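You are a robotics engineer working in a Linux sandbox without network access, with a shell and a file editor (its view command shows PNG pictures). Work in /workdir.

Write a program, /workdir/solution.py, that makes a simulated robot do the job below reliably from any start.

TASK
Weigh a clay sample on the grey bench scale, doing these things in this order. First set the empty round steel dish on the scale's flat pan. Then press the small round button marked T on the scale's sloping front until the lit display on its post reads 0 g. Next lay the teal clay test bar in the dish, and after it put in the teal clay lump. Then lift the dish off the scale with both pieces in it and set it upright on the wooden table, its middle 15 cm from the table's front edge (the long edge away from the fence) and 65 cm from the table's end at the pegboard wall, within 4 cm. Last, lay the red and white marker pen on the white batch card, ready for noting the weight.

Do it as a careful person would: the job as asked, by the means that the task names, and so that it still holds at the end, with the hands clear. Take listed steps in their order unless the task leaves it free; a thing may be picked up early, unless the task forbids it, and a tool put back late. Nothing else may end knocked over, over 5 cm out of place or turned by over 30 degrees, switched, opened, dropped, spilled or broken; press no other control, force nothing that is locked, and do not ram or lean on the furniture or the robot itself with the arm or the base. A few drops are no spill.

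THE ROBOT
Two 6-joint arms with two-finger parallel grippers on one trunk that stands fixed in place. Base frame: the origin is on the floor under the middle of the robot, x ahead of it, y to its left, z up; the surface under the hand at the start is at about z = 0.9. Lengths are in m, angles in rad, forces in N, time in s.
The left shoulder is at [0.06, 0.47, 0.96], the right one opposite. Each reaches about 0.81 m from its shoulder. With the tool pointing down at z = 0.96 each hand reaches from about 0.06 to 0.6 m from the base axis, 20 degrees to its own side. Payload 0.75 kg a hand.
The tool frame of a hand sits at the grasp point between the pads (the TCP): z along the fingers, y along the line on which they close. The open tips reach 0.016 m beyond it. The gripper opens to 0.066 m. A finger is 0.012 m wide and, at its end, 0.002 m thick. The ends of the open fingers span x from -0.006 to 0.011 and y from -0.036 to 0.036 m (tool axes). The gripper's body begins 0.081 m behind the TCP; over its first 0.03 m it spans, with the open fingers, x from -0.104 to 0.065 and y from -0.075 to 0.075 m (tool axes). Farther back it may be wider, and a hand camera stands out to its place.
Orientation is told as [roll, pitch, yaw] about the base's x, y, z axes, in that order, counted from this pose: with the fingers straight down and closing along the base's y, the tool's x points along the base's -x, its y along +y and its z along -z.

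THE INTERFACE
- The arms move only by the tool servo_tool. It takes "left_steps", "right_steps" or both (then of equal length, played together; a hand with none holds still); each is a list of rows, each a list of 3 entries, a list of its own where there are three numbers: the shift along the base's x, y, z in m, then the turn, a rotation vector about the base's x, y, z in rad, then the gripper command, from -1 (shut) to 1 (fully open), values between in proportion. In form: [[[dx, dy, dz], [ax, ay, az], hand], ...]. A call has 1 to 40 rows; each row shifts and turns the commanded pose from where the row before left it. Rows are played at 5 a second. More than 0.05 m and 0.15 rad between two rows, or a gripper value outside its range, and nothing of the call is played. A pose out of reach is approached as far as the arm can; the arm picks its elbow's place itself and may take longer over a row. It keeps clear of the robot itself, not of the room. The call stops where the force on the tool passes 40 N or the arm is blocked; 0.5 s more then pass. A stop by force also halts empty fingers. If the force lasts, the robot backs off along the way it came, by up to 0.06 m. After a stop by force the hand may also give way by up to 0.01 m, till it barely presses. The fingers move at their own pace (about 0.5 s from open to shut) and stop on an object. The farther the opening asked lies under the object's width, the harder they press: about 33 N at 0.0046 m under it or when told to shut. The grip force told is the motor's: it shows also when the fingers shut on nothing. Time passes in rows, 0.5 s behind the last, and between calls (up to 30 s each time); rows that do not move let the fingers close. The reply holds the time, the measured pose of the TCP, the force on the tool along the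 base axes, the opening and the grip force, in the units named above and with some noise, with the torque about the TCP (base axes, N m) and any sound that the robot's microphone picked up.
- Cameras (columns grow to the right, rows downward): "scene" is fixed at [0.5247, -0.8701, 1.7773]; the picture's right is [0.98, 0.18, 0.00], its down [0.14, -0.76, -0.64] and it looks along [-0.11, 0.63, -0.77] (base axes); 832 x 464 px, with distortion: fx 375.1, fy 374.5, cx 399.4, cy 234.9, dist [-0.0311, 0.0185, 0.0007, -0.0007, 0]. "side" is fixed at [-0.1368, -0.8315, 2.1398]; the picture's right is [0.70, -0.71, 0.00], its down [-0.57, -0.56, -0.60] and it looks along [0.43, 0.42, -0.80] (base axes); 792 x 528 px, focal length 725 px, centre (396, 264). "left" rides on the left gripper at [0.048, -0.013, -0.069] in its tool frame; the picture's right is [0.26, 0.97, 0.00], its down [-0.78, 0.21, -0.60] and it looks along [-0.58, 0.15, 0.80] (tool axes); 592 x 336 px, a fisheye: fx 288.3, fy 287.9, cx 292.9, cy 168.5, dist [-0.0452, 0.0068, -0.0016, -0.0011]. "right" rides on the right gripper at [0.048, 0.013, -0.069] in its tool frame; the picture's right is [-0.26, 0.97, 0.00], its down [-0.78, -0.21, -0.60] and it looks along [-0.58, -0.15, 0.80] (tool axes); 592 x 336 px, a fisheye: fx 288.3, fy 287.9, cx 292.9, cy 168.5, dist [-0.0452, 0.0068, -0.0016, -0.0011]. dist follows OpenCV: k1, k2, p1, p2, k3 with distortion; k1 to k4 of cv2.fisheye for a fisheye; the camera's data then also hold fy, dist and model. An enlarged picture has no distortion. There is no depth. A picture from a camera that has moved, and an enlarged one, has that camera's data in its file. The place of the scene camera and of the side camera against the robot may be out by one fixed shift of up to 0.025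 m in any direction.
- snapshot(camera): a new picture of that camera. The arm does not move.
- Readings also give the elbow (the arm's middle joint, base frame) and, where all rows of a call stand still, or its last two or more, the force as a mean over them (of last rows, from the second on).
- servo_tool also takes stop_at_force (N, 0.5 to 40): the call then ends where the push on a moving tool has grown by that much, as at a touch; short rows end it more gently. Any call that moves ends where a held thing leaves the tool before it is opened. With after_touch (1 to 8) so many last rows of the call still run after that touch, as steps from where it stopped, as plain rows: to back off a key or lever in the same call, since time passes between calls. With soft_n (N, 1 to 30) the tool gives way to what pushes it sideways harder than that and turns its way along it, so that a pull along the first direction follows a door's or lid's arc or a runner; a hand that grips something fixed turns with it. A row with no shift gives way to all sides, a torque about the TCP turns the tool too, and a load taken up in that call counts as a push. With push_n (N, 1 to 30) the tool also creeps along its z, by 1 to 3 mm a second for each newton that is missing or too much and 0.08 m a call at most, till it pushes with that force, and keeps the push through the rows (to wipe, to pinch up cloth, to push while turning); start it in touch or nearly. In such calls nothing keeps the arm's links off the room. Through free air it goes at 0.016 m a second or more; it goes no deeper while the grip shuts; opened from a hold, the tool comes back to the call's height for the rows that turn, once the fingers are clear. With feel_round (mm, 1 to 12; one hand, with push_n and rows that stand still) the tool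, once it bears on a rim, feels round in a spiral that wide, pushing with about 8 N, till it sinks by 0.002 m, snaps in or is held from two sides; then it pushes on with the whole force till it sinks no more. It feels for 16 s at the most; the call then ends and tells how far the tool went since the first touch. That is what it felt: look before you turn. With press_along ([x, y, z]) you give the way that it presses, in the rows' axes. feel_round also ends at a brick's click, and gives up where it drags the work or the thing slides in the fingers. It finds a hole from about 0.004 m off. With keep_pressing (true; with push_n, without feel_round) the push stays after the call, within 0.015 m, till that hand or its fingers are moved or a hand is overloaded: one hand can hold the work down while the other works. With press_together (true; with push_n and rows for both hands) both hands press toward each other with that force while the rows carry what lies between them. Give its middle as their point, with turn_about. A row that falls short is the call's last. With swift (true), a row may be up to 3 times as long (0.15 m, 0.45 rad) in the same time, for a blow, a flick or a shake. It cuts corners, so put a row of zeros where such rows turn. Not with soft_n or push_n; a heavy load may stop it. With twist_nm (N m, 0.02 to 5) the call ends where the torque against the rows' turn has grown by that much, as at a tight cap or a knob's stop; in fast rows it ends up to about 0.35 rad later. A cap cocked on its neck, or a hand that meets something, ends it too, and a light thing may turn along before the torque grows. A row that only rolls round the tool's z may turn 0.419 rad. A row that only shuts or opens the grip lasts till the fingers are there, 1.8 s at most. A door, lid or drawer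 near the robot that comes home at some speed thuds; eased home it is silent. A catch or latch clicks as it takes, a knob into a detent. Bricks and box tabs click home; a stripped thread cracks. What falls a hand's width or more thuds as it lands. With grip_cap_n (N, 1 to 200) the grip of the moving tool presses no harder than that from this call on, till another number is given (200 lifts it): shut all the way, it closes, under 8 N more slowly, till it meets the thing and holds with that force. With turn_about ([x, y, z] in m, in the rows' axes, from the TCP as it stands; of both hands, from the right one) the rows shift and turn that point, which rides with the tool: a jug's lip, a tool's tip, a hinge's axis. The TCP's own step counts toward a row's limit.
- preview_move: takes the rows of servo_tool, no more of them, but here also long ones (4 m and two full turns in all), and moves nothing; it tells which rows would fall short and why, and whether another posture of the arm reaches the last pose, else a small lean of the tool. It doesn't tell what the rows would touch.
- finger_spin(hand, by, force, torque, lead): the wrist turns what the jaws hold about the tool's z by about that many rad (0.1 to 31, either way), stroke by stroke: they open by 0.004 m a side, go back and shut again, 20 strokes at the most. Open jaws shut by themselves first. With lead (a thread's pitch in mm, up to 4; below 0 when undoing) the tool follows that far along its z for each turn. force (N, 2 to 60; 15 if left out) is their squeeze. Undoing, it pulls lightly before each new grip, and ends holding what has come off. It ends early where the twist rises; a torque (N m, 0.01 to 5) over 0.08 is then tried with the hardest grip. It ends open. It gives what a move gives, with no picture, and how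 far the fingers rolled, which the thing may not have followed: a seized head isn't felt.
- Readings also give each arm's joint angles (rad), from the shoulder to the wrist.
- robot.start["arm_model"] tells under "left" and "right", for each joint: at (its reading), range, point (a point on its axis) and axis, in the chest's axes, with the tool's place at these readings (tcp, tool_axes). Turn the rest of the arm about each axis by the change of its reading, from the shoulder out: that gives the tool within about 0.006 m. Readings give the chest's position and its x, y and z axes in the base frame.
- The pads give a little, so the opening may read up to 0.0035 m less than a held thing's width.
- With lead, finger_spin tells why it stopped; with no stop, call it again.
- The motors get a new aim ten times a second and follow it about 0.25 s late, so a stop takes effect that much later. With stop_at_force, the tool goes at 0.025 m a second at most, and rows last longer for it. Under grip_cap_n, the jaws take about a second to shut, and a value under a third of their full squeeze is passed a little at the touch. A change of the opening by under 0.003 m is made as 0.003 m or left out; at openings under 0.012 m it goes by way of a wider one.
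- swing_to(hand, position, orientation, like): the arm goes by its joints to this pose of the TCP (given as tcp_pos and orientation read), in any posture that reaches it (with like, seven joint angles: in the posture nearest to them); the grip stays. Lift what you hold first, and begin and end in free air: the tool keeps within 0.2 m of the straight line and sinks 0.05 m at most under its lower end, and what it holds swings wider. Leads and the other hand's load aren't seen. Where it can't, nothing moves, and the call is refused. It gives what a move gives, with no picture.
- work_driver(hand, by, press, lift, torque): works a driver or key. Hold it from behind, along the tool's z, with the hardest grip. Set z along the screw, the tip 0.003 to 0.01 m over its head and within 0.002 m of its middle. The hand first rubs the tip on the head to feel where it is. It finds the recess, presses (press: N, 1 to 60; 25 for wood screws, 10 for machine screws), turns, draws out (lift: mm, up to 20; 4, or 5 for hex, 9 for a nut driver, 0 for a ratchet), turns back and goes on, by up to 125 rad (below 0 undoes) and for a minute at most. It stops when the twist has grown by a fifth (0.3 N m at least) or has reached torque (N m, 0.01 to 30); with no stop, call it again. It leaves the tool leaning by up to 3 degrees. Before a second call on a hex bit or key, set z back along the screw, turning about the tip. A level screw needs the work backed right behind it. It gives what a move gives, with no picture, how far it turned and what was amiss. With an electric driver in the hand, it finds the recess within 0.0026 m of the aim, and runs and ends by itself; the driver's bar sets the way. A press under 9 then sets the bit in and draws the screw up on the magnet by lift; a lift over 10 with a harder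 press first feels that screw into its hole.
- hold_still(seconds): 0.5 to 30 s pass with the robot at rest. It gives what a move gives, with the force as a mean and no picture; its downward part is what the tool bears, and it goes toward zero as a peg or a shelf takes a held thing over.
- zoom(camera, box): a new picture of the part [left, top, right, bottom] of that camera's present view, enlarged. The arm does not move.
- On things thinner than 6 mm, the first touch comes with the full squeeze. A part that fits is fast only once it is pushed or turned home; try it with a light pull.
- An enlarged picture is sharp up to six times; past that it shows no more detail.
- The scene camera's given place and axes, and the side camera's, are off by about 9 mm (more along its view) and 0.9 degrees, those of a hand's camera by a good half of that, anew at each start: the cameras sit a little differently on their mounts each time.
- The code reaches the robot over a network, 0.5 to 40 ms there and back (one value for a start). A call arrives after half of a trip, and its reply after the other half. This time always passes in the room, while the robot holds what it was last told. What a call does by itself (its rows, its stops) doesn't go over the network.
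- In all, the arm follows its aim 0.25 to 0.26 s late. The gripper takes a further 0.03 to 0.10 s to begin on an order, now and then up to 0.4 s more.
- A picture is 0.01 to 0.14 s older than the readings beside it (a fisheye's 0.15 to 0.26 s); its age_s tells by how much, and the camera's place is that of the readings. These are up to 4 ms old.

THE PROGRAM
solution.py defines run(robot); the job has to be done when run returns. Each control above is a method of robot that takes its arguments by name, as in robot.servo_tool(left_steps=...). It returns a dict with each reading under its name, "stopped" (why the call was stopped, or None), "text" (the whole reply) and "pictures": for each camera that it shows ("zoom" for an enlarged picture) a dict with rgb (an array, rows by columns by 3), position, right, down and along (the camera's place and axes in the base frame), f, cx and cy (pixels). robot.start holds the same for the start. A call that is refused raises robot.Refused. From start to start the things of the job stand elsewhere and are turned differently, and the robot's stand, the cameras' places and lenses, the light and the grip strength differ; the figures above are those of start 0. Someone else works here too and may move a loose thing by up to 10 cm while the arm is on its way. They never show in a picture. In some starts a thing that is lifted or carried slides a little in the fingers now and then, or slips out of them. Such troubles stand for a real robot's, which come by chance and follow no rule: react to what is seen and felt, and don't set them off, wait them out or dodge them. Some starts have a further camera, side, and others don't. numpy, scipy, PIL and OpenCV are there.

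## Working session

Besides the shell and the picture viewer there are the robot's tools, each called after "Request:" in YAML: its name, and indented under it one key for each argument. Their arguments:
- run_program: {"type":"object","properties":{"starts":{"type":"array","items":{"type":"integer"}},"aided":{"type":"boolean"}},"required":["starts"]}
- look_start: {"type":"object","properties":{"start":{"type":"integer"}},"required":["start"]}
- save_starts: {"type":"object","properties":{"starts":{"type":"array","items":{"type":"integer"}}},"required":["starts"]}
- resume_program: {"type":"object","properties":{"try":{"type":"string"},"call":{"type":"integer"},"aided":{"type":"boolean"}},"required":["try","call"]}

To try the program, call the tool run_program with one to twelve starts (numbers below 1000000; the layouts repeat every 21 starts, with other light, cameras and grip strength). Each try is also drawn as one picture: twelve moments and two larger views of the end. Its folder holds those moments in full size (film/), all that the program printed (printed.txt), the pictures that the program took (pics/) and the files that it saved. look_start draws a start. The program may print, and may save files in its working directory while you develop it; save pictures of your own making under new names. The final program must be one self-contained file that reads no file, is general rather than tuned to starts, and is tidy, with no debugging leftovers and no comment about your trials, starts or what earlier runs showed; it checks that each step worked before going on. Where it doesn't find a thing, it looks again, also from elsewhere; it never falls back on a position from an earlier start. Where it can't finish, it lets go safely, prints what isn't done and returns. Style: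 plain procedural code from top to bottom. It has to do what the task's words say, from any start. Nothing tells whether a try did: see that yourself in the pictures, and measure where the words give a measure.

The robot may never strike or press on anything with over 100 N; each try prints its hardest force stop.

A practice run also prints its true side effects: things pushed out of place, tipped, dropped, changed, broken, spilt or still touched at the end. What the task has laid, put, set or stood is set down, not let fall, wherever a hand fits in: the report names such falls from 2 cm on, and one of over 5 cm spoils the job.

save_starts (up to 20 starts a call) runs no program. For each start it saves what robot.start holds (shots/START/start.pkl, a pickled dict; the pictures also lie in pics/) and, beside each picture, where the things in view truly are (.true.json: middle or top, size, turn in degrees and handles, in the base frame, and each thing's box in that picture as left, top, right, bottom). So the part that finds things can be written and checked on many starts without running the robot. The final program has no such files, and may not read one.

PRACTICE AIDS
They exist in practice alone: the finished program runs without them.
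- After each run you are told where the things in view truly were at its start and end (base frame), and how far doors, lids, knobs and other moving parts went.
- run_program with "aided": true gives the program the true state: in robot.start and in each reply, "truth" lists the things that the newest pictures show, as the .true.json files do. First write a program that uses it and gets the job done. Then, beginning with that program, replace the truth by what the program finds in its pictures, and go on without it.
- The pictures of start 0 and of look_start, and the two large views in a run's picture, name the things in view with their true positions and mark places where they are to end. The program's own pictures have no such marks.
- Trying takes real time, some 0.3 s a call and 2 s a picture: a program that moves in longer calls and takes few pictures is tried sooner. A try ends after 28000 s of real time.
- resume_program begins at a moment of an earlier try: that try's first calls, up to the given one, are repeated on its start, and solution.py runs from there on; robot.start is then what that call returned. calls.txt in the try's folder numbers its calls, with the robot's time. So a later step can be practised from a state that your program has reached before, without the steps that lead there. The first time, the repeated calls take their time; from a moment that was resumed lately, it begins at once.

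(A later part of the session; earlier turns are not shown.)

```bash
cd /workdir/dev; cat parts/60_move.py parts/70_survey.py parts/85_act.py parts/90_job.py
```

```text
# ---------------------------------------------------------------- moving and looking

def true_joints(world, hand):
    return read_joints(world["reply"], hand) + joint_offsets(world, hand)


def true_pose(world, hand):
    return arm_pose(hand, true_joints(world, hand))[:2]


def grip_value(opening):
    return float(np.clip(2 * opening / OPEN - 1, -1, 1))


def send(world, hand, rows, **options):
    """Plays rows in as many calls as they need; gives the reason if one was stopped."""
    for first in range(0, len(rows), 40):
        world["reply"] = world["robot"].servo_tool(**{hand + "_steps": rows[first:first + 40]}, **options)
        if world["reply"]["stopped"]:
            return world["reply"]["stopped"]
    return None


def follow(world, hand, path, speed):
    """Moves along a path of true joint angles from where the arm is, with a soft start and stop."""
    motors = path - joint_offsets(world, hand)
    tcp, axes, _ = arm_pose(hand, motors)
    shifts = np.linalg.norm(np.diff(tcp, axis=0), axis=1)
    turns = np.linalg.norm(turn_vector(axes[1:] @ np.swapaxes(axes[:-1], 1, 2)), axis=1)
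    swings = np.abs(np.diff(motors, axis=0)).max(1)
    length = np.r_[0, np.cumsum(np.maximum(shifts, np.maximum(turns, swings) / 4) + 1e-9)]
    count = int(np.ceil(length[-1] / (0.2 * speed))) + 2
    pace = np.minimum(np.minimum(np.arange(1, count + 1), np.arange(count, 0, -1)), 3)
    places = np.r_[0, np.cumsum(pace)] / pace.sum() * length[-1]
    tcp, axes, _ = arm_pose(hand, np.stack([np.interp(places, length, joint) for joint in motors.T], 1))
    turns = turn_vector(axes[1:] @ np.swapaxes(axes[:-1], 1, 2))
    grip = grip_value(world["opening"][hand])
    return send(world, hand, [[s.tolist(), t.tolist(), grip] for s, t in zip(np.diff(tcp, axis=0), turns)])


def straight(world, hand, tcp, axes, speed=0.06):
    """Moves the tool straight from where it is to a pose near by."""
    here, facing = true_pose(world, hand)
    part = np.linspace(0, 1, 9)[:, None]
    path, _ = arm_joints(hand, here + part * (tcp - here), turn(part * turn_vector(axes @ facing.T)) @ facing)
    return follow(world, hand, np.unwrap(path, axis=0), speed)


def settle(world, hand, tcp, axes, within=0.002, rounds=4):
    """Takes out what the soft joints have left of the way to a pose."""
    for _ in range(rounds):
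        here, facing = true_pose(world, hand)
        if np.linalg.norm(tcp - here) < within and np.linalg.norm(turn_vector(axes @ facing.T)) < 12 * within:
            break
        stopped = straight(world, hand, tcp, axes)
        if stopped:
            return stopped
    return None


def vertical(world, hand, tcp, axes, rises):
    """Moves the tool through the given heights over a pose."""
    path = [arm_joints(hand, raised(hand, tcp, axes, rise), axes)[0] for rise in rises]
    return follow(world, hand, np.unwrap([true_joints(world, hand)] + path, axis=0), 0.05)


def press_on(world, hand, tcp, axes, way, firmness):
    """Feeds the tool in small steps along a line through a pose, till it lags by so much at a touch."""
    step, lag = 0.004, 0.0
    left = (tcp - true_pose(world, hand)[0]) @ way
    for _ in range(16):
        if left < -0.012 or lag > firmness + np.clip(left - 0.004, 0, 0.008):
            return
        if straight(world, hand, tcp - (left - step) * way, axes):
            return
        before, left = left, (tcp - true_pose(world, hand)[0]) @ way
        lag = max(lag + step - (before - left), 0)


def travel(world, hand, tcp, axes, level=False):
    """Takes the hand, and what it holds, to a pose by a clear way; tells whether it got there."""
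    end, possible, _ = reach(world, hand, tcp, axes)
    load = world["load"][hand]
    balls = hand_balls(world["opening"][hand]) if load is None else load
    for _ in range(3 if load is None else 1):
        route = free_path(world, hand, true_joints(world, hand), end, balls, level) if possible else None
        if route is None:
            return False
        speed = 0.14 if load is None else 0.1
        if not any(follow(world, hand, leg(hand, true_joints(world, hand), q, level), speed) for q in route[1:]):
            return True
    return False


def park(world, hands):
    """Brings hands back to their rest, out of the way of the other arm and of the cameras."""
    for hand in hands:
        if np.linalg.norm(true_pose(world, hand)[0] - park_pose(hand)[0]) > 0.05:
            travel(world, hand, *park_pose(hand))


def other(hand):
    return [name for name in SHOULDER if name != hand]


def set_fingers(world, hand, opening, **options):
    world["opening"][hand] = opening
    return send(world, hand, [[[0, 0, 0], [0, 0, 0], grip_value(opening)]], **options)


def tagged(world, picture, camera):
    """A picture with its camera's name, told place and arm readings, and corrected."""
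    arms = {hand: read_joints(world["reply"], hand) for hand in SHOULDER}
    widths = {hand: world["reply"][hand + "_width"] for hand in SHOULDER}
    told = (np.array(picture["position"]), camera_axes(picture))
    picture = dict(picture, camera=camera, told=told, joints=arms.get(camera), arms=arms, widths=widths, cache={})
    return corrected(picture, world["calibration"])


def snapshot(world, camera):
    """A new picture, taken once the arms have come to rest."""
    world["reply"] = world["robot"].hold_still(seconds=0.7)
    return tagged(world, world["robot"].snapshot(camera=camera)["pictures"][camera], camera)


def close_up(world, camera, centre, radius):
    """An enlarged picture of a fixed camera around a point, or None if that is out of its view."""
    whole = corrected(world["fixed"][camera], world["calibration"])
    middle = project(whole, centre)
    if not in_picture(whole, middle, -20):
        return None
    size = np.array(whole["rgb"].shape[1::-1], float)
    half = size / size[1] * max(whole["f"] * radius / np.linalg.norm(centre - whole["position"]), size[1] / 12)
    half = np.minimum(half, size / 2)
    middle = np.clip(middle, half, size - half)
    box = [int(v) for v in np.r_[middle - half, middle + half]]
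    return tagged(world, world["robot"].zoom(camera=camera, box=box)["pictures"]["zoom"], camera)


# ---------------------------------------------------------------- first look round

# Per pose: distance from the shoulder, y away from the scale, height, and heading (away from the
# scale), tilt and roll of the tool in degrees.
SURVEY_POSES = [(0.33, 0.30, 1.15, 0, 0, 0), (0.40, 0.38, 1.08, 0, -10, -75), (0.60, 0.38, 1.05, 0, 35, -70),
                (0.46, 0.42, 1.07, -70, 25, 0), (0.54, 0.33, 1.04, 0, 15, 0), (0.65, 0.34, 1.04, 0, 42, 60),
                (0.45, 0.28, 1.07, 0, 0, 80), (0.44, 0.38, 1.09, 70, 25, 20)]


def survey_pictures(world, hand, poses):
    """Hand pictures of the bare table on that hand's side of the scale, from unlike postures."""
    side = np.sign(SHOULDER[hand][1])
    pictures = []
    for distance, away, z, heading, tilt, roll in poses:
        dy = np.clip(world["scale"][1] + side * away - SHOULDER[hand][1], -0.8 * distance, 0.8 * distance)
        dx = np.sqrt(distance ** 2 - dy ** 2)
        tcp = np.array([SHOULDER[hand][0] + dx, SHOULDER[hand][1] + dy, z])
        axes = tool_axes(np.arctan2(dy, dx) + side * np.radians(heading), np.radians(tilt), side * np.radians(roll))
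        q, possible, _ = reach(world, hand, tcp, axes)
        if possible and arm_clearance(world, hand, q, hand_balls(OPEN)) > 0.05 and travel(world, hand, tcp, axes):
            pictures.append(snapshot(world, hand))
    return pictures


def look_at(world, hand, point, direction, distance):
    """A list of one hand picture of a point, seen in about that direction; empty if no pose allows it."""
    axes = tool_axes(*pose_grid(YAWS, np.radians(np.arange(0, 76, 15)), YAWS[::2]).T)
    along = axes @ unit(np.array([-0.58, 0.15 * np.sign(SHOULDER[hand][1]), 0.8]))
    tcp = point - distance * along - axes @ [0.048, 0.0, -0.069]
    q, cost = posture_cost(world, hand, tcp, axes)
    cost += 12 * (1 - along @ direction) + 0.25 * np.abs(q - true_joints(world, hand)).sum(-1)
    best = np.argsort(cost)[:300]
    best = best[(cost[best] < 12) & (arm_clearance(world, hand, q[best], hand_balls(OPEN)) > 0.06)]
    park(world, other(hand))
    for k in best[:3]:
        if travel(world, hand, tcp[k], axes[k]):
            return [snapshot(world, hand)]
    return []


def find(world, name, pictures, near=None, radius=0.14):
    """Finds a thing in pictures and notes its place, or that this is unknown; tells whether it did."""
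    if name == "dish":
        world[name] = find_dish(world, pictures, near, radius)
    else:
        world[name] = find_shape(world, pictures, name, near, radius)
    if world[name] is not None:
        world["last"][name] = world[name]
    return world[name] is not None


def locate(world, name):
    """Makes sure that a thing's place is known: looks where it last was, then over the whole table."""
    if world[name] is not None:
        return True
    last = world["last"].get(name)
    if last is not None:
        hand = min(SHOULDER, key=lambda h: np.linalg.norm(last[:3] - SHOULDER[h]) - (world["load"][h] is not None))
        pictures = []
        for direction, distance in (([0, 0, -1], 0.24), ([0.3, 0.4, -1], 0.3), ([0.3, -0.4, -1], 0.3)):
            pictures += look_at(world, hand, last[:3], unit(np.array(direction)), distance)
            if pictures and find(world, name, pictures, last, 0.15):
                return True
    park(world, SHOULDER)
    pictures = [snapshot(world, camera) for camera in world["fixed"]]
    for hand in SHOULDER:
        pictures += survey_pictures(world, hand, SURVEY_POSES[::2])
        park(world, [hand])
        if find(world, name, pictures):
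            return True
    return False


def look_round(world):
    """Finds the scale, calibrates arms and cameras, and finds the table's edges and the things on it."""
    pictures = world["robot"].start["pictures"]
    world["fixed"] = {camera: tagged(world, pictures[camera], camera) for camera in pictures if camera not in SHOULDER}
    world["scale"], fit = max((search_scale(p) for p in world["fixed"].values()), key=lambda f: f[1])
    near = []
    for hand in SHOULDER:
        park(world, other(hand))
        near += survey_pictures(world, hand, SURVEY_POSES)
    park(world, SHOULDER)
    fixed = [snapshot(world, camera) for camera in world["fixed"]]
    world["calibration"], agreeing = calibrate(fixed, near, world["scale"])
    fixed, near = [[corrected(p, world["calibration"]) for p in group] for group in (fixed, near)]
    for camera in {p["camera"] for p in fixed + near}:
        colours = [p["cache"]["wood"] for p in fixed + near if p["camera"] == camera and p["cache"]["wood"]]
        world["wood"][camera] = np.median([np.r_[colour] for colour in colours], 0)
    world["scale"], fit = refine_scale(fixed, world["scale"], 0.008)
    world["front"], world["end"] = table_edges(world, fixed + near)
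    for name in THINGS:
        find(world, name, fixed + near)
    world["clutter"] = find_clutter(world, fixed + near)
    return True


# ---------------------------------------------------------------- taking, carrying and setting down

BASE = {"bar": "dish", "lump": "dish", "pen": "card"}


def seen_shift(world, hand, name):
    """Looks at a thing again; gives its small shift (x, y, z, yaw, cant), or None if it is not there any more."""
    before = world[name]
    if not find(world, name, [snapshot(world, hand)], before, 0.035):
        return None
    shift = np.r_[world[name][:3] - before[:3], 0, 0]
    if name in ("bar", "pen"):
        shift[3] = (world[name][3] - before[3] + np.pi / 2) % np.pi - np.pi / 2
    return shift if np.linalg.norm(shift[:3]) < 0.02 and abs(shift[3]) < 0.2 else None


def is_held(world, hand, name, grip):
    """Whether the thing is in the fingers: by their opening, or for the thin dish by a picture."""
    if name != "dish":
        return world["reply"][hand + "_width"] > HALF_SIZE[name][2]
    picture = snapshot(world, hand)
    tcp, axes = true_pose(world, hand)
    base = tcp - axes @ grip["axes"].T @ grip["tcp"]
    _, fit = best_near(lambda b: dish_score(world, [picture], b, 0.002), base, [0.004, 0.004, 0.003], 3)
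    return fit > 0.15


def take(world, hand, name, grip, origin):
    """Grips a thing, once a look from above has shown it still there; tells whether it got so far."""
    tcp, axes = grip_pose(grip, origin)
    set_fingers(world, hand, HANDLING[name]["take"])
    if not travel(world, hand, raised(hand, tcp, axes, RISE), axes):
        return False
    shift = seen_shift(world, hand, name)
    if shift is None:
        return False
    origin += shift
    tcp, axes = grip_pose(grip, origin)
    if not reach(world, hand, tcp, axes)[1]:
        return False
    if (settle(world, hand, raised(hand, tcp, axes, 0.045), axes) or vertical(world, hand, tcp, axes, [0.025, 0.012])
            or settle(world, hand, tcp, axes, 0.0015, 3)):
        vertical(world, hand, tcp, axes, [0.025, 0.045, RISE])
        return False
    set_fingers(world, hand, 0.0, grip_cap_n=HANDLING[name]["squeeze"])
    return True


def lift(world, hand, tcp, axes):
    return vertical(world, hand, tcp, axes, [0.025, 0.045, RISE]) or settle(world, hand, raised(hand, tcp, axes, RISE), axes, 0.008, 2)


def let_go(world, hand, name):
    opening = max(world["reply"][hand + "_width"] + 0.009, HANDLING[name]["release"] * (name in ("dish", "pen")))
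    set_fingers(world, hand, min(opening, OPEN), grip_cap_n=200)
    world["load"][hand] = None


def set_down(world, hand, name, grip, target):
    """Lowers a held thing till it rests, or as far as the fingers fit in, lets go and rises."""
    tcp, axes = grip_pose(grip, target)
    floor = TABLE_Z + PAN_TOP * (target[2] > TABLE_Z + PAN_TOP)
    hovering = name in ("bar", "lump") and target[2] - HALF_SIZE[name][2] - floor > 0.006
    if not (settle(world, hand, raised(hand, tcp, axes, 0.05), axes) or vertical(world, hand, tcp, axes, [0.03, 0.014])):
        if hovering:
            settle(world, hand, tcp, axes)
        else:
            press_on(world, hand, tcp, axes, -UP, 0.005)
    let_go(world, hand, name)
    lift(world, hand, *true_pose(world, hand))


def carry(world, hand, name, grip, origin, target, find_targets):
    """Brings a held thing over its target, which follows what it is to lie on; gives that target, or None."""
    base = BASE.get(name)
    for attempt in range(5):
        tcp, axes = grip_pose(grip, target)
        if not travel(world, hand, raised(hand, tcp, axes, RISE), axes, name == "dish"):
            if not is_held(world, hand, name, grip):
                return None
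            target = origin if attempt else target
            continue
        shift = np.zeros(5) if base is None or target is origin else seen_shift(world, hand, base)
        if shift is not None:
            return target + shift
        target = origin
        if attempt < 3 and locate(world, base):
            targets, extra = find_targets(world)
            cost = grip_costs(world, hand, {key: value[None] for key, value in grip.items()}, targets, "release")[:, 0]
            if np.isfinite(cost + extra).any():
                target = targets[np.argmin(cost + extra)]
    return origin


def move(world, name, find_targets):
    """One go at moving a thing to the best of its targets, with a look at where it has ended."""
    plan = choose_move(world, name, *find_targets(world))
    if plan is None:
        world[name] = None
        return
    hand, grip, origin, target = plan
    park(world, other(hand))
    if not take(world, hand, name, grip, origin):
        return
    cargo = {thing: (world[thing][:3] - origin[:3]) @ about(2, origin[3]) for thing in with_contents(world, name)}
    world.update(dict.fromkeys(cargo))
    world["load"][hand] = grip["release"]
    lift(world, hand, *grip_pose(grip, origin))
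    target = carry(world, hand, name, grip, origin, target, find_targets) if is_held(world, hand, name, grip) else None
    if target is None:
        let_go(world, hand, name)
        tcp, axes = true_pose(world, hand)
        world["last"].update(dict.fromkeys(cargo, tcp - axes @ grip["axes"].T @ grip["tcp"]))
        return
    set_down(world, hand, name, grip, target)
    picture = snapshot(world, hand)
    for thing, place in cargo.items():
        world["last"][thing] = posed(target, place[None])[0]
        find(world, thing, [picture], world["last"][thing], 0.04)


# ---------------------------------------------------------------- the job

def set_dish_on_pan(world):
    for _ in range(8):
        if not locate(world, "dish"):
            return False
        spots, costs = dish_spots(world)
        finish = pan_cost(world, spots, costs)
        to_go = dish_routes(costs, contents_cost(world), finish)
        if finish[0] < to_go[0, 0] + 3:
            return True
        move(world, "dish", lambda _: dish_targets(spots, to_go))
    return False


def tare(world):
    scale = world["scale"]
    button, way = from_scale(scale, BUTTON), about(2, scale[2]) @ BUTTON_AXIS
    axes = tool_axes(scale[2], np.arctan2(BUTTON_AXIS[0], -BUTTON_AXIS[2]), YAWS)
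    costs = {hand: posture_cost(world, hand, button - axes @ FINGER_TIP - 0.04 * way, axes) for hand in SHOULDER}
    costs = {hand: cost + 0.2 * np.abs(q[:, 5]) for hand, (q, cost) in costs.items()}
    hand = min(costs, key=lambda h: costs[h].min())
    axes = axes[costs[hand].argmin()]
    tcp = button - axes @ FINGER_TIP
    display = from_scale(scale, [0.126, 0, 0.375])
    look_at(world, hand, display, about(2, scale[2])[:, 0], 0.25)
    set_fingers(world, hand, OPEN)
    travel(world, hand, tcp - 0.05 * way, axes)
    snapshot(world, hand)
    set_fingers(world, hand, 0.0)
    settle(world, hand, tcp - 0.025 * way, axes, 0.0015)
    straight(world, hand, tcp - 0.008 * way, axes)
    press_on(world, hand, tcp, axes, way, 0.008)
    snapshot(world, hand)
    straight(world, hand, tcp - 0.05 * way, axes)
    look_at(world, hand, display, about(2, scale[2])[:, 0], 0.25)
    return True


def dish_at_goal(world, _):
    return np.linalg.norm(world["dish"] - goal_place(world)) < 0.028


def pen_on_card(world, _):
    offset = (world["pen"][:3] - world["card"][:3]) @ about(2, world["card"][3])
    return (np.abs(offset[:2]) < HALF_SIZE["card"][:2] - 0.008).all()


AIMS = [("the bar is not in the dish", "bar", in_dish, bar_targets),
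        ("the lump is not in the dish", "lump", in_dish, lump_targets),
        ("the dish is not at its place on the table", "dish", dish_at_goal, goal_targets),
        ("the pen is not on the card", "pen", pen_on_card, pen_targets)]


def fill_and_clear(world):
    for _ in range(16):
        for text, name, is_met, find_targets in AIMS:
            if not (locate(world, BASE.get(name, name)) and locate(world, name)):
                print("not found", name)
                return False
            if not is_met(world, name):
                move(world, name, find_targets)
                break
        else:
            return True
    return False


def run(robot):
    world = dict(dict.fromkeys(THINGS), robot=robot, reply=robot.start, calibration=np.zeros(len(CALIBRATION_SPREAD)),
                 opening=dict.fromkeys(SHOULDER, OPEN), load=dict.fromkeys(SHOULDER), last={}, wood={}, clutter=[], end=0.65)
    for step in (look_round, set_dish_on_pan, tare, fill_and_clear):
        if not step(world):
            print("Not done:", step.__name__)
            break
    park(world, SHOULDER)
```

```bash
cd /workdir/dev; cat parts/80_plan.py; cat rec.py common.py build.sh
```

```text
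# ---------------------------------------------------------------- choosing grips and places

HOP_COST = 2.0

# Per thing: the openings to take it and to let it go, the squeeze (N), and for its grips the
# tool's tilts (degrees), the offsets along it and the fingertips' gaps over what it lies on.
HANDLING = {"dish": dict(take=0.03, release=0.026, squeeze=200,
                         tilts=(-44, -36, -27, -15, 0, 15, 27, 36, 44), offsets=(0,), gaps=(0.008,)),
            "bar": dict(take=0.05, release=0.038, squeeze=15,
                        tilts=(0, 15, 27, 36, 43), offsets=(-0.024, -0.012, 0), gaps=(0.004, 0.011),
                        cants=(-25, -17, -9, 0, 9, 17, 25)),
            "lump": dict(take=0.066, release=0.048, squeeze=15,
                         tilts=(0, 15, 27, 36, 43), offsets=(0,), gaps=(0.003,)),
            "pen": dict(take=0.036, release=0.032, squeeze=25,
                        tilts=(0, 15, 27, 36, 43), offsets=(-0.045, -0.03, -0.015, 0), gaps=(0.002,),
                        cants=(-17, -12, -6, 0, 6, 12, 17))}
RISE = 0.065


def thing_balls(name):
    """Balls (x, y, z, radius) in a thing's own frame that mark its extent."""
    if name == "dish":
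        centres = np.r_[0.06 * RING + 0.008 * UP, 0.067 * RING[::2] + 0.034 * UP, 0.03 * RING[::4] + 0.008 * UP]
        return np.c_[centres, np.full(len(centres), 0.008)]
    if name == "lump":
        return np.array([[0, 0, 0.004, 0.021]])
    centres = pose_grid(np.linspace(-1, 1, 5), (-1, 1), (-1, 1)) * (HALF_SIZE[name] - 0.002)
    return np.c_[centres, np.full(len(centres), 0.002)]


def grip_table(name):
    """The ways to hold a thing: TCP and tool axes in its frame, balls round hand and thing, and cost."""
    how, grips = HANDLING[name], []
    floor, top = (0, DISH_HEIGHT) if name == "dish" else np.array([-1, 1]) * HALF_SIZE[name][2]
    for tilt, roll, offset, gap in itertools.product(np.radians(how["tilts"]), (0, np.pi), how["offsets"], how["gaps"]):
        axes = tool_axes(0, tilt, roll)
        z = floor + gap + 0.005 * abs(np.sin(tilt))
        tip = np.array([offset + 0.5 * (top - z) * np.tan(tilt), 0, z])
        if name == "dish":
            axes = about(0, -DISH_SLOPE) @ axes
            tip[1] = DISH_FLOOR + 0.001 + z * DISH_SLOPE - tip[0] ** 2 / (4 * DISH_FLOOR)
        tcp = tip - axes @ FINGER_TIP
        body, thing = hand_balls(0.0), thing_balls(name)
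        body = body[body[:, 2] < -0.06]
        if (tcp[2] + body[:, :3] @ axes[2] - body[:, 3]).min() > floor + 0.005:
            load = np.c_[(thing[:, :3] - tcp) @ axes, thing[:, 3]]
            grips.append(dict(tcp=tcp, axes=axes, take=np.r_[hand_balls(how["take"]), load],
                              release=np.r_[hand_balls(how["release"]), load],
                              cost=(tilt / 0.6) ** 2 + (offset / 0.025) ** 2 + 150 * gap))
    return {key: np.array([grip[key] for grip in grips]) for key in grips[0]}


def grip_pose(grips, poses):
    """TCP and tool axes for a grip, or a table of them, on a thing at poses (x, y, z, yaw, cant)."""
    frames = about(2, poses[..., 3]) @ about(0, poses[..., 4])
    return poses[..., :3] + rotate(frames, grips["tcp"]), frames @ grips["axes"]


def with_contents(world, name):
    return [name] + [piece for piece in ("bar", "lump") if name == "dish" and in_dish(world, piece)]


def without(world, name):
    """The world as it is while a thing, and what lies in it, is in the hand."""
    return dict(world, **dict.fromkeys(with_contents(world, name)))


def gap_cost(gaps):
    return np.where(gaps > 0.001, beyond(-gaps, -0.012, 0.008), np.inf)


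def grip_costs(world, hand, grips, poses, phase):
    """The cost of each grip (columns) on a thing at each pose (rows), the way down to it included."""
    tcp, axes = grip_pose(grips, poses[:, None])
    _, cost = posture_cost(world, hand, tcp, axes)
    for rise in (0, 0.025, 0.045, RISE):
        cells = np.argwhere(np.isfinite(cost))
        for part in np.array_split(cells, len(cells) // 2000 + 1):
            at = tuple(part.T)
            q, possible, _ = reach(world, hand, raised(hand, tcp[at], axes[at], rise), axes[at])
            gaps = arm_clearance(world, hand, q, grips[phase][at[1]], ("table", "pan"))
            cost[at] += np.where(possible, gap_cost(gaps) / 2, np.inf)
    return cost


def with_yaws(places, yaws):
    return np.array([[*place[:3], yaw, 0] for place in places for yaw in yaws])


def holds(world, name):
    """The poses, alike by a thing's symmetry, in which it can be taken, and the cost of each."""
    if name == "dish":
        return with_yaws([world[name]], YAWS), contents_cost(world)
    if name == "lump":
        return with_yaws([world[name]], world[name][3] + YAWS), 0.6 * np.sin(2 * YAWS[:, None]) ** 2 + np.sin(YAWS[:, None]) ** 2
    cants = np.radians(HANDLING[name]["cants"])
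    higher = np.maximum(np.abs(np.sin(cants)) * HANDLING[name]["take"] / 2 - 0.002, 0)
    poses = with_yaws([world[name]], world[name][3] + YAWS[::12])[:, None] + np.c_[higher[:, None] * UP, 0 * cants, cants]
    return poses.reshape(-1, 5), np.tile((cants / 0.15) ** 2, 2)[:, None]


def contents_cost(world):
    """The cost of each grip (columns) round the dish's rim (rows) for how near the fingers come to the clay."""
    grips = grip_table("dish")
    tcp, axes = grip_pose(grips, with_yaws([world["dish"]], YAWS)[:, None])
    points = tcp[..., None, :] + hand_balls(HANDLING["dish"]["take"])[:, :3] @ np.swapaxes(axes, -1, -2)
    gaps = np.full(tcp.shape[:2], 1.0)
    for name in ("bar", "lump"):
        if in_dish(world, name):
            gaps = np.minimum(gaps, (thing_distance(name, world[name], points) - hand_balls(0.0)[:, 3]).min(-1))
    return gap_cost(gaps)


def goal_place(world):
    return np.array([world["front"] + GOAL_FROM_FRONT, world["end"] - GOAL_FROM_END, TABLE_Z])


def dish_spots(world):
    """Where the dish is and where it may stand: on the pan, at its goal, or on the table between the arms."""
    pan = from_scale(world["scale"], pose_grid((-0.04, -0.02, 0), np.linspace(-0.075, 0.075, 7), [PAN_TOP]))
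    goal = goal_place(world) + np.r_[[[0, 0, 0]], 0.018 * RING[::3]]
    table = pose_grid(world["front"] + np.arange(0.09, 0.26, 0.03), world["scale"][1] + np.arange(-0.3, 0.4, 0.03), [TABLE_Z])
    table = table[np.all([np.linalg.norm(table - shoulder, axis=1) < 0.76 for shoulder in SHOULDER.values()], 0)]
    table = table[ball_clearance(without(world, "dish"), table, np.eye(3), thing_balls("dish"), ["table"]) > 0.02]
    spots = np.r_[[world["dish"]], pan, goal, table]
    costs = {hand: grip_costs(without(world, "dish"), hand, grip_table("dish"), with_yaws(spots, YAWS), "take")
             .reshape(len(spots), len(YAWS), -1) for hand in SHOULDER}
    return spots, costs


def dish_routes(costs, blocked, finish):
    """The cost to go from each spot (rows) and turn (columns) of the dish, in hops by either hand."""
    index = np.arange(len(YAWS))
    to_go = finish[:, None] + 0.0 * index
    own = blocked + grip_table("dish")["cost"] + HOP_COST
    for cost in list(costs.values()) * 3:
        arrive = (cost[:, None] + to_go[:, index - index[:, None], None]).min((0, 2))
        to_go = np.minimum(to_go, (cost[:, (index + index[:, None]) % len(index)] + own + arrive).min((2, 3)))
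    return to_go


def goal_cost(world, spots):
    off = np.linalg.norm(spots - goal_place(world), axis=1)
    return np.where(off < 0.02, 1.5 * (off / 0.018) ** 2, np.inf)


def loaded(world, yaw):
    """The world as it will be with the bar on one side of the dish and the lump on the other."""
    floor = world["dish"] + DISH_THICKNESS * UP
    return dict(world, **{name: np.r_[floor + about(2, yaw) @ [0, aside, HALF_SIZE[name][2]], yaw]
                          for name, aside in (("bar", 0.012), ("lump", -0.033))})


def transfer_cost(world, name, targets, extra):
    """The least cost of taking a thing to each target with one hand."""
    grips, (origins, own), rest = grip_table(name), holds(world, name), without(world, name)
    best = np.full(len(targets), np.inf)
    for hand in SHOULDER:
        take = (grip_costs(rest, hand, grips, origins, "take") + own).min(0) + grips["cost"]
        if np.isfinite(take).any():
            best = np.minimum(best, (take + grip_costs(rest, hand, grips, targets, "release")).min(1))
    return best + extra


def pan_cost(world, spots, costs):
    """For the spots on the pan: how hard it is to fill the dish there and to take it to its goal."""
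    onward = dish_routes(costs, contents_cost(loaded(world, 0.0)), goal_cost(world, spots)).min(1)
    cost = np.full(len(spots), np.inf)
    for k, (x, y, z) in enumerate(to_scale(world["scale"], spots)):
        if z > 0.05 and abs(x) < 0.052 and abs(y) < 0.088:
            future = dict(world, dish=spots[k])
            filling = 0.0 if world["bar"] is None else transfer_cost(future, "bar", *bar_places(future, 0.0)).min()
            cost[k] = min(onward[k], 30) + 2 * min(filling, 30) + 0.7 * ((x / 0.04) ** 2 + (y / 0.07) ** 2)
    return cost


def dish_targets(spots, to_go):
    """All spots in all turns, with the cost to go from there for each place of the grip on the rim."""
    index = np.arange(len(YAWS))
    return with_yaws(spots, YAWS), np.swapaxes(to_go[:, index - index[:, None]], 0, 1).reshape(len(index), -1)


def goal_targets(world):
    spots, costs = dish_spots(world)
    return dish_targets(spots, dish_routes(costs, contents_cost(world), goal_cost(world, spots)))


def with_hovering(targets, cost):
    """Adds the same targets a little higher, at a cost, for where the fingers do not fit in lower."""
    heights = np.array([0, 0.007, 0.014])
    raised_targets = targets + heights[:, None, None] * [0, 0, 1, 0, 0]
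    return raised_targets.reshape(-1, 5), (cost + 400 * heights[:, None] + np.zeros(len(targets))).ravel()


def lump_targets(world):
    """The roomiest places in the dish, in all turns."""
    places = np.concatenate([radius * RING for radius in (0.027, 0.033, 0.039)])
    places = world["dish"] + places + (DISH_THICKNESS + HALF_SIZE["lump"][2]) * UP
    room = room_distance(without(world, "lump"), places, ("table", "pan"))
    return with_hovering(with_yaws(places[np.argsort(-room)[:8]], YAWS), 0.0)


def bar_places(world, cost):
    poses = np.concatenate([with_yaws([loaded(world, yaw)["bar"]], yaw + YAWS[::12]) for yaw in YAWS])
    return with_hovering(poses, np.repeat(cost + 0 * YAWS, 2))


def bar_targets(world):
    """Places at one side of the dish that leave room for the lump, and for the fingers on the rim."""
    spots, costs = dish_spots(world)
    cost = np.minimum(dish_routes(costs, contents_cost(loaded(world, 0.0)), goal_cost(world, spots))[0], 30)
    if world["lump"] is not None and not in_dish(world, "lump"):
        futures = [dict(loaded(world, yaw), lump=world["lump"]) for yaw in YAWS]
        cost += [min(transfer_cost(w, "lump", *lump_targets(w)).min(), 30) for w in futures]
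    return bar_places(world, cost)


def pen_targets(world):
    """Places on the card, best in its middle and along it."""
    offsets = pose_grid(np.linspace(-0.036, 0.036, 5), np.linspace(-0.02, 0.02, 5), [0.001 + HALF_SIZE["pen"][2]])
    cost = 2 * ((offsets[:, :2] / [0.036, 0.02]) ** 2).sum(1)[:, None] + 2 * np.sin(YAWS) ** 2
    return with_yaws(posed(world["card"], offsets), world["card"][3] + YAWS), cost.ravel()


def carry_path(world, hand, grip, origin, target, level):
    ends = [reach(world, hand, raised(hand, tcp, axes, RISE), axes)[0]
            for tcp, axes in (grip_pose(grip, origin), grip_pose(grip, target))]
    return free_path(world, hand, *ends, grip["release"], level)


def choose_move(world, name, targets, extra):
    """The best hand, grip, pose to take the thing in and target, with a clear way between; or None."""
    grips, (origins, own), rest = grip_table(name), holds(world, name), without(world, name)
    extra = np.broadcast_to(extra, (len(origins), len(targets)))
    totals = []
    for hand in SHOULDER:
        q = [reach(world, hand, *grip_pose(grips, poses[:, None]))[0][..., 5] for poses in (origins, targets)]
        take = grip_costs(rest, hand, grips, origins, "take") + own + grips["cost"]
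        release = grip_costs(rest, hand, grips, targets, "release") if np.isfinite(take).any() else 0.0
        totals.append(take[:, None] + release + extra[..., None] + 0.15 * np.abs(q[0][:, None] - q[1]))
    totals = np.array(totals)
    for _ in range(25):
        h, o, t, g = np.unravel_index(totals.argmin(), totals.shape)
        if np.isinf(totals[h, o, t, g]):
            break
        hand, grip = list(SHOULDER)[h], {key: values[g] for key, values in grips.items()}
        if carry_path(rest, hand, grip, origins[o], targets[t], name == "dish"):
            return hand, grip, origins[o], targets[t]
        totals[h, o, np.abs(targets[:, 3] - targets[t, 3]) < 0.01, g] = np.inf
    return None




# ---- development only
import pickle, time, sys, traceback
np.set_printoptions(precision=4,suppress=True,linewidth=200)
TRUE_NAMES=dict(bar='clay test bar',lump='clay lump',pen='marker pen',card='batch card',dish='steel parts dish')
class Recorder:
    def __init__(self, robot):
        self.robot=robot; self.start=robot.start; self.Refused=robot.Refused; self.log=[('start',{},self.slim(robot.start))]; self.notes=[]; self.truth={}; self.worlds=[]; self.t0=time.time()
    def slim(self,r):
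        r=dict(r); r.pop('text',None)
        r['pictures']={k:dict(p,rgb=cv2.imencode('.png',p['rgb'])[1]) for k,p in r.get('pictures',{}).items()}
        return r
    def note(self,*a): self.notes.append('%3d %4.0fs '%(len(self.log)-1,time.time()-self.t0)+' '.join(str(x) for x in a))
    def __getattr__(self,name):
        def call(**kw):
            r=getattr(self.robot,name)(**kw); self.log.append((name,kw,self.slim(r)))
            for t in r.get('truth',[]) or []: self.truth[t['name']]=t
            if r.get('stopped'): self.note('STOPPED',r['stopped'])
            for k,v in r.items():
                if 'reach' in k or 'sound' in k or 'heard' in k: self.note('!!',k,v)
            return r
        return call
    def save(self):
        pickle.dump(self.log,open('log.pkl','wb')); open('notes.txt','w').write('\n'.join(self.notes)+'\n'); pickle.dump(self.worlds,open('worlds.pkl','wb'))
def _trace(fn,describe):
    inner=globals()[fn]
    def outer(world,*a,**k):
        R=world['robot']; n=len(R.log)-1
        if fn in('find','is_held','find_button','display_reads_zero','choose_move'): R.worlds.append((n,fn,[x for x in a if isinstance(x,(str,float,np.ndarray)) and np.size(x)<10],{key:(dict(v) if isinstance(v,dict) else v) for key,v in world.items() if key not in('robot','reply','fixed')}))
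        out=inner(world,*a,**k)
        try: R.note(fn,'(from %d)'%n,describe(world,out,*a,**k))
        except Exception as e: R.note(fn,'describe failed',repr(e))
        return out
    outer.__name__=fn; globals()[fn]=outer
def _find(w,out,name,pictures,near=None,radius=0):
    t=w['robot'].truth.get(TRUE_NAMES[name])
    err='' if not t or not out else 'err mm %s'%np.round((w[name][:2]-t['centre'][:2])*1000,1)+(' yaw %.0f'%((np.degrees(w[name][3])-t['yaw']+90)%180-90) if name!='dish' else '')
    return '%s %s %s'%(name,w[name],err)+(' TRUE %s yaw %s tilt %s'%(t['centre'],t['yaw'],t.get('tilt')) if t else '')
def _move(w,out,name,*a):
    if out is None: return name+' NONE'
    hand,grip,o,t=out
    return '%s %s tilt %.0f roll %d tcp %s stretch %.3f/%.3f from %s to %s'%(name,hand,np.degrees(np.arccos(-grip['axes'][2,2])),grip['axes'][1,1]<0,grip['tcp'],*[reach(w,hand,*grip_pose(grip,p))[2] for p in (o,t)],o,t)
def _err(w,out,hand,tcp,axes,*a):
    p,f=true_pose(w,hand); return '%s off mm %s deg %s force %s'%(out,np.round((p-tcp)*1000,1),np.round(np.degrees(turn_vector(f@axes.T)),1),np.round(w['reply'][hand+'_force'],1))
_trace('find',_find); _trace('choose_move',_move); _trace('settle',_err); _trace('press_on',_err); _trace('travel',_err)
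_trace('is_held',lambda w,out,hand,*a:'%s width %.4f'%(out,w['reply'][hand+'_width']))
_trace('set_fingers',lambda w,out,hand,opening,**k:'%.3f -> %.4f force %.1f'%(opening,w['reply'][hand+'_width'],w['reply'][hand+'_gripper_force']))
_trace('look_round',lambda w,out:'scale %s front %s end %s clutter %s'%(w['scale'],w.get('front'),w['end'],np.array(w['clutter'])))
for _n in ('find_button','display_reads_zero'):
    if _n in globals(): _trace(_n,lambda w,out,*a:out)
_run=run
def run(robot):
    robot=Recorder(robot)
    try: _run(robot)
    except Exception: print(traceback.format_exc()[-900:])
    finally: robot.save()
import pickle, json, glob, numpy as np, cv2, os
def load(n):
    s=pickle.load(open(f'/workdir/shots/{n}/start.pkl','rb'))
    T={}
    for f in glob.glob(f'/workdir/shots/{n}/pics/*.true.json'):
        for t in json.load(open(f))['things']:
            T[t['name']]=t
    return s,T
def sheet(ims,cols,path,scale=1.0):
    h=max(i.shape[0] for i in ims); w=max(i.shape[1] for i in ims)
    rows=(len(ims)+cols-1)//cols
    S=np.zeros((rows*h,cols*w,3),np.uint8)
    for k,i in enumerate(ims):
        if i.ndim==2: i=np.dstack([i]*3)
        S[(k//cols)*h:(k//cols)*h+i.shape[0],(k%cols)*w:(k%cols)*w+i.shape[1]]=i
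    if scale!=1: S=cv2.resize(S,None,fx=scale,fy=scale,interpolation=cv2.INTER_AREA)
    cv2.imwrite(path,S[:,:,::-1])
def project(p,P):
    P=np.asarray(P,float); d=P-p['position']
    x=d@p['right']; y=d@p['down']; z=d@p['along']
    m=p.get('model'); fy=p.get('fy',p['f'])
    if m=='fisheye':
        r=np.hypot(x,y)+1e-12; th=np.arctan2(r,z); k=p['dist']
        td=th*(1+k[0]*th**2+k[1]*th**4+k[2]*th**6+k[3]*th**8)
        a,b=x/r*td,y/r*td
    else:
        a,b=x/z,y/z
        if m=='radial':
            k1,k2,p1,p2,k3=p['dist']; r2=a*a+b*b; g=1+k1*r2+k2*r2*r2+k3*r2**3
            a,b=a*g+2*p1*a*b+p2*(r2+2*a*a), b*g+p1*(r2+2*b*b)+2*p2*a*b
    return np.stack([p['cx']+p['f']*a,p['cy']+fy*b],-1)
def ortho(p,x0,x1,y0,y1,res,z=0.9):
    X,Y=np.meshgrid(np.arange(x0,x1,res),np.arange(y0,y1,res),indexing='ij')
    P=np.stack([X,Y,np.full_like(X,z)],-1); uv=(project(p,P)-0.5*0).astype(np.float32)
    ok=((P-p['position'])@p['along']>0.01)
    uv[~ok]=-10
    return cv2.remap(p['rgb'],uv[...,0],uv[...,1],cv2.INTER_LINEAR)
np.set_printoptions(precision=3,suppress=True,linewidth=200)
def read_log(path):
    log=pickle.load(open(path+'/log.pkl','rb'))
    for n,kw,r in log:
        for p in r['pictures'].values(): p['rgb']=cv2.imdecode(p['rgb'],1)
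    return log
def log_pictures(log,C):
    out=[]; last=log[0][2]
    for i,(n,kw,r) in enumerate(log):
        if 'left_joint angles' in r: last=r
        for k,p in r['pictures'].items():
            cam=kw['camera'] if k=='zoom' else k
            out.append(dict(p,camera=cam,told=(p['position'],C.camera_axes(p)),joints=C.read_joints(last,cam) if cam in C.SHOULDER else None,cache={},arms={h:C.read_joints(last,h) for h in C.SHOULDER},widths={h:last[h+'_width'] for h in C.SHOULDER},call=i,kind=n,reply=last,truth={t['name']:t for t in r.get('truth',[])}))
    return out
def offline_world(path,C):
    n=int(path.split('start')[1]); log=read_log(path); P=log_pictures(log,C); T=load(n%21)[1]; cal=pickle.load(open(path+'/cal.pkl','rb'))
    P=[C.corrected(p,cal) for p in P]
    w=dict(calibration=cal,scale=np.r_[T['bench scale pan']['top'][:2],0],dish=None,bar=None,lump=None,pen=None,card=None,clutter=[])
    S=[p for p in P if p['kind']=='snapshot']
    for p in S: C.table_wood(p,w['scale'],0.5 if p['camera'] in C.SHOULDER else 3)
    w['wood']={c:np.median([np.r_[p['cache']['wood']] for p in S if p['camera']==c and p['cache']['wood']],0) for c in {p['camera'] for p in S}}
    w['scale'],_=C.refine_scale([p for p in S if p['camera'] not in C.SHOULDER],w['scale'],0.008)
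    w['front'],w['end']=C.table_edges(w,S)
    return w,S,P,T
def run_world(path,C):
    """pictures (corrected) by call index, and the world snapshots of a traced run"""
    log=read_log(path); W=pickle.load(open(path+'/worlds.pkl','rb')); cal=W[-1][3]['calibration']
    P={p['call']:C.corrected(p,cal) for p in log_pictures(log,C) if p['call']>0}
    return P,W,log
def draw(C,p,pts,col,im=None,r=1):
    im=p['rgb'].copy() if im is None else im
    for u in C.project(p,np.asarray(pts).reshape(-1,3)):
        if u[0]>-999: cv2.circle(im,(int(round(u[0])),int(round(u[1]))),r,col,-1)
    return im
def dish_pts(C,b):
    a=np.linspace(0,2*np.pi,48); o=np.c_[np.cos(a),np.sin(a),0*a]
    return np.r_[b+C.DISH_RIM*o+[0,0,C.DISH_HEIGHT],b+0.065*o+[0,0,0.001]]
#!/bin/bash
cd /workdir/dev; cat parts/[0-9]*.py > core.py
if [ -n "$1" ]; then cat core.py "$@" > ../solution.py; fi
```

```bash
cd /workdir/dev; cat t46.py; echo ------; cat t47.py; echo ------; cat t48.py; echo -----; cat exp3.py
```

```text
from common import *
import core as C, sys, time
from multiprocessing import Pool
cv2.setNumThreads(1)
def mosaic_map(whole,zooms,scale):
    view,mask=C.table_wood(whole,scale,3.0); best=np.zeros(mask.shape)
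    for z in zooms:
        ok=C.in_picture(z,C.project(z,C.TABLE_MAP),3); v=C.top_view(z,C.TABLE_MAP)
        m=ok&mask
        if m.sum()>500:
            gain=np.median(view[m],0)/np.median(v[m],0); view[ok]=(v*gain)[ok]
    layers=[C.grain(view,mask,b) for b in C.GRAIN_BANDS]
    return [np.dstack([g,*np.gradient(g,C.MAP_STEP),C.shrunk(mask,3)]).astype(np.float32) for g in layers],view
def one(path):
    n=int(path.split('start')[1]); log=read_log(path); P=[p for p in log_pictures(log,C) if p['call']>0]; T=load(n)[1]
    scale=np.r_[T['bench scale pan']['top'][:2],0]
    fixed=[p for p in P if p['kind']=='snapshot' and p['camera'] not in C.SHOULDER]; H={h:[p for p in P if p['camera']==h] for h in C.SHOULDER}
    cal0,ag=C.calibrate(fixed,H['left'][:8]+H['right'][:8],scale); cal=cal0
    expected=np.zeros(36)
    for h in H: expected[C.CALIBRATION[h]][6:9]=C.mount_shift(H[h])
    for it in range(2):
        F=[C.corrected(p,cal) for p in fixed]
        maps=[mosaic_map(f,[C.corrected(z,cal) for z in P if z['kind']=='zoom' and z['camera']==f['camera']],scale) for f in F]
        if n==8 and it==0: sheet([m[1].astype(np.uint8) for m in maps]+[C.top_view(F[0],C.TABLE_MAP).astype(np.uint8)],1,'/workdir/view/a.png')
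        M=[]
        for p in [C.corrected(p,cal) for h in H for p in H[h]]:
            seen=C.grain_rays(p,scale)
            if seen: M+=[C.match_grain(p,*seen,f,m[0],False) for f,m in zip(F,maps)]
        M=[m for m in M if m]
        cal,size=C.fit_calibration(M,cal,expected)
    s0=np.sqrt((C.match_misses(M,cal0)**2).sum(-1).mean(-1)); s1=np.sqrt((C.match_misses(M,cal)**2).sum(-1).mean(-1))
    print(n,ag,len(M),'fit',np.percentile([m['fit'] for m in M],[10,50,90]),'miss survey-cal',np.percentile(s0*1e3,[50,80,95]),'all-cal',np.percentile(s1*1e3,[50,80,95]))
    for h in H: print('  ',h,np.degrees(cal0[C.CALIBRATION[h]][:6]),np.degrees(cal[C.CALIBRATION[h]][:6]),np.degrees(cal0[C.CALIBRATION[h]][9:]),np.degrees(cal[C.CALIBRATION[h]][9:]))
    slim={}
    def sl(p):
        if id(p) not in slim: slim[id(p)]={k:v for k,v in p.items() if k not in('rgb','cache')}
        return slim[id(p)]
    moves={p['call']:[C.read_joints(r,p['camera']) for _,kw,r in log[:p['call']] if p['camera']+'_steps' in kw][-2:] for h in H for p in H[h]}
    pickle.dump(dict(M=[dict(m,pictures=tuple(sl(p) for p in m['pictures'])) for m in M],cal=cal,cal0=cal0,expected=expected,moves=moves),open(path+'/wide.pkl','wb'))
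if __name__=='__main__':
    with Pool(2) as p: p.map(one,sorted(glob.glob('/workdir/runs/009_*')),1)
------
from common import *
import core as C
def levers(hand,q):
    """gravity levers: per joint the downward lever of the wrist, elbow, tool COM, camera"""
    def pts(q):
        t,a,e=C.arm_pose(hand,q); w=t-0.2*a[:,2]
        return np.array([e[2],w[2],(w+0.09*a[:,2])[2],(w+0.09*a[:,2]-0.05*a[:,0])[2]])
    return np.array([-(pts(q+d)-pts(q))/1e-5 for d in 1e-5*np.eye(6)])
R=[]
for path in sorted(glob.glob('/workdir/runs/009_*')):
    D=pickle.load(open(path+'/wide.pkl','rb')); M=D['M']; cal=D['cal']
    m0=C.match_misses(M,cal); J=np.stack([(C.match_misses(M,cal+d)-m0)/1e-5 for d in 1e-5*np.eye(36)],-1)
    for k,m in enumerate(M):
        p=m['pictures'][0]; h=p['camera']; mv=D['moves'][p['call']]
        # camera translation jacobian
        pc=C.corrected(p,cal); rays=m['rays'][0]@C.camera_axes(pc).T; a=C.hit_plane(pc['position'],rays,0.9)
        Jt=np.stack([(C.hit_plane(pc['position']+d,rays,0.9)-a)[:,:2]/1e-5 for d in 1e-5*np.eye(3)],-1)
        R.append(dict(run=path,h=h,call=p['call'],q=p['joints'],r=m0[k],J=J[k],Jt=Jt,lev=levers(h,p['joints']),dir=np.sign(mv[1]-mv[0]),cal=cal,exp=D['expected'],force=np.r_[p['reply'][h+'_force'],p['reply'][h+'_ft_torque']],fixed=m['pictures'][1]['camera'],first=min(x['pictures'][0]['call'] for x in M if x['pictures'][0]['camera']==h)))
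pickle.dump(R,open('lin.pkl','wb'))
------
from common import *
import core as C
R=pickle.load(open('lin.pkl','rb')); runs=sorted({r['run'] for r in R})
Wt=1/np.array([0.003,0.005])
def Jq(r): return r['J'][...,C.CALIBRATION[r['h']]][...,:6]
def jac(h,q):
    t,a,_=C.arm_pose(h,q); return np.array([np.r_[(C.arm_pose(h,q+d)[0]-t)/1e-5,C.turn_vector(C.arm_pose(h,q+d)[1]@a.T)/1e-5] for d in 1e-5*np.eye(6)])
for r in R: r['tau']=jac(r['h'],r['q'])@r['force']
def tq(r):
    l=r['lev']; return np.array([0,0.9*l[1,0]+1.0*l[1,1]+0.9*l[1,2],1.0*l[2,1]+0.9*l[2,2],0.9*l[3,2],0.9*l[4,2],0.3*l[5,3]])*9.81
def links(r):
    t,a,e=C.arm_pose(r['h'],r['q']); w=t-0.2*a[:,2]; S=C.SHOULDER[r['h']]
    return [r['Jt']@d for d in (C.unit(e-S),C.unit(w-e),a[:,2],C.UP)]
FE={'sag':lambda r:[Jq(r)[...,j]*tq(r)[j] for j in (1,2,3,4,5)],
    'gback':lambda r:[Jq(r)[...,j]*np.tanh(tq(r)[j]/0.02) for j in (3,4,5)],
    'dir':lambda r:[Jq(r)[...,j]*r['dir'][j] for j in range(6)],
    'tau':lambda r:[Jq(r)[...,j]*r['tau'][j] for j in range(6)],
    'gain':lambda r:[Jq(r)[...,j]*r['q'][j] for j in range(6)],
    'links':links}
def fit(names,per=False):
    F=[np.stack([f for n in names for f in FE[n](r)],-1) if names else np.zeros((40,2,0)) for r in R]; nf=F[0].shape[-1]; groups=8 if per else 1
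    N=36*len(runs)+nf*groups; A=[];b=[]
    for r,f in zip(R,F):
        k=runs.index(r['run']); a=np.zeros((40,2,N)); a[...,36*k:36*k+36]=r['J']; g=(2*k+(r['h']=='right')) if per else 0
        a[...,36*len(runs)+g*nf:36*len(runs)+(g+1)*nf]=f; A.append(a); b.append(r['r'])
    A=np.array(A); b=np.array(b); prior=np.r_[np.tile(C.CALIBRATION_SPREAD,len(runs)),np.full(nf*groups,0.05)]**-2.
    off=np.r_[np.concatenate([[r['cal']-r['exp'] for r in R if r['run']==p][0] for p in runs]),np.zeros(nf*groups)]
    x=np.zeros(N)
    for it in range(4):
        res=b+A@x; size=np.sqrt((res**2).sum(-1).mean(-1)); w=(1/(1+(size/0.005)**2))[:,None,None]*Wt*0.4
        Aw=(A*w[...,None]).reshape(-1,N); x=-np.linalg.solve(Aw.T@Aw+np.diag(prior),Aw.T@(b*w).ravel()+prior*off)
    res=b+A@x; size=np.sqrt((res**2).sum(-1).mean(-1))
    print(names,'miss',np.percentile(size*1e3,[50,80,95])); 
    if nf: print(np.round(x[36*len(runs):].reshape(groups,nf)*1e3,1))
    return x
if __name__=='__main__':
    fit([])
    for n in FE: fit([n])
    fit(['sag','gback','dir']); fit(['sag','gback','dir'],True)
-----

def _run(robot):
    T={t['name']:t for t in robot.start['truth']}
    world = dict(dict.fromkeys(THINGS), robot=robot, reply=robot.start, calibration=np.zeros(36),
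                 opening=dict.fromkeys(SHOULDER, OPEN), load=dict.fromkeys(SHOULDER), last={}, wood={}, clutter=[], end=0.65)
    world['fixed']={c:tagged(world,p,c) for c,p in robot.start['pictures'].items() if c not in SHOULDER}
    world['scale']=np.r_[T['bench scale pan']['top'][:2],0]
    world['clutter']=[(0.6,0,2.0,0.06)]
    world['end']={8:0.98,1:0.83,6:0.93,12:0.93}[min((8,1,6,12),key=lambda n:abs({8:-0.066,1:-0.11,6:-0.071,12:0.028}[n]-world['scale'][1]))]
    park(world,SHOULDER)
    for c in world['fixed']:
        snapshot(world,c)
        for x in (0.42,0.72):
            for y in (-0.55,-0.33,0.3,0.55): close_up(world,c,np.array([x,world['scale'][1]+y,0.9]),0.16)
    rng=np.random.default_rng(int(1e4*abs(robot.start['right_tcp_pos'][0])))
    for h in SHOULDER:
        survey_pictures(world,h,SURVEY_POSES); n=0; side=np.sign(SHOULDER[h][1])
        for _ in range(20000):
            axes=tool_axes(rng.uniform(0,6.28),np.radians(rng.uniform(0,48)),rng.uniform(0,6.28))
            tcp=np.array([rng.uniform(0.3,0.8),world['scale'][1]+side*rng.uniform(0.25,0.6),rng.uniform(1.03,1.1)])
            q,cost=posture_cost(world,h,tcp,axes); along=axes@[-0.58,0,0.8]
            hit=hit_plane(tcp+axes@[0.048,0,-0.069],along,0.9)
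            if cost<3 and along[2]<-0.55 and 0.35<hit[0]<0.85 and 0.27<side*(hit[1]-world['scale'][1])<0.6 and arm_clearance(world,h,q,hand_balls(OPEN))>0.05 and travel(world,h,tcp,axes):
                snapshot(world,h); n+=1
                if n==30: break
        park(world,[h])
```

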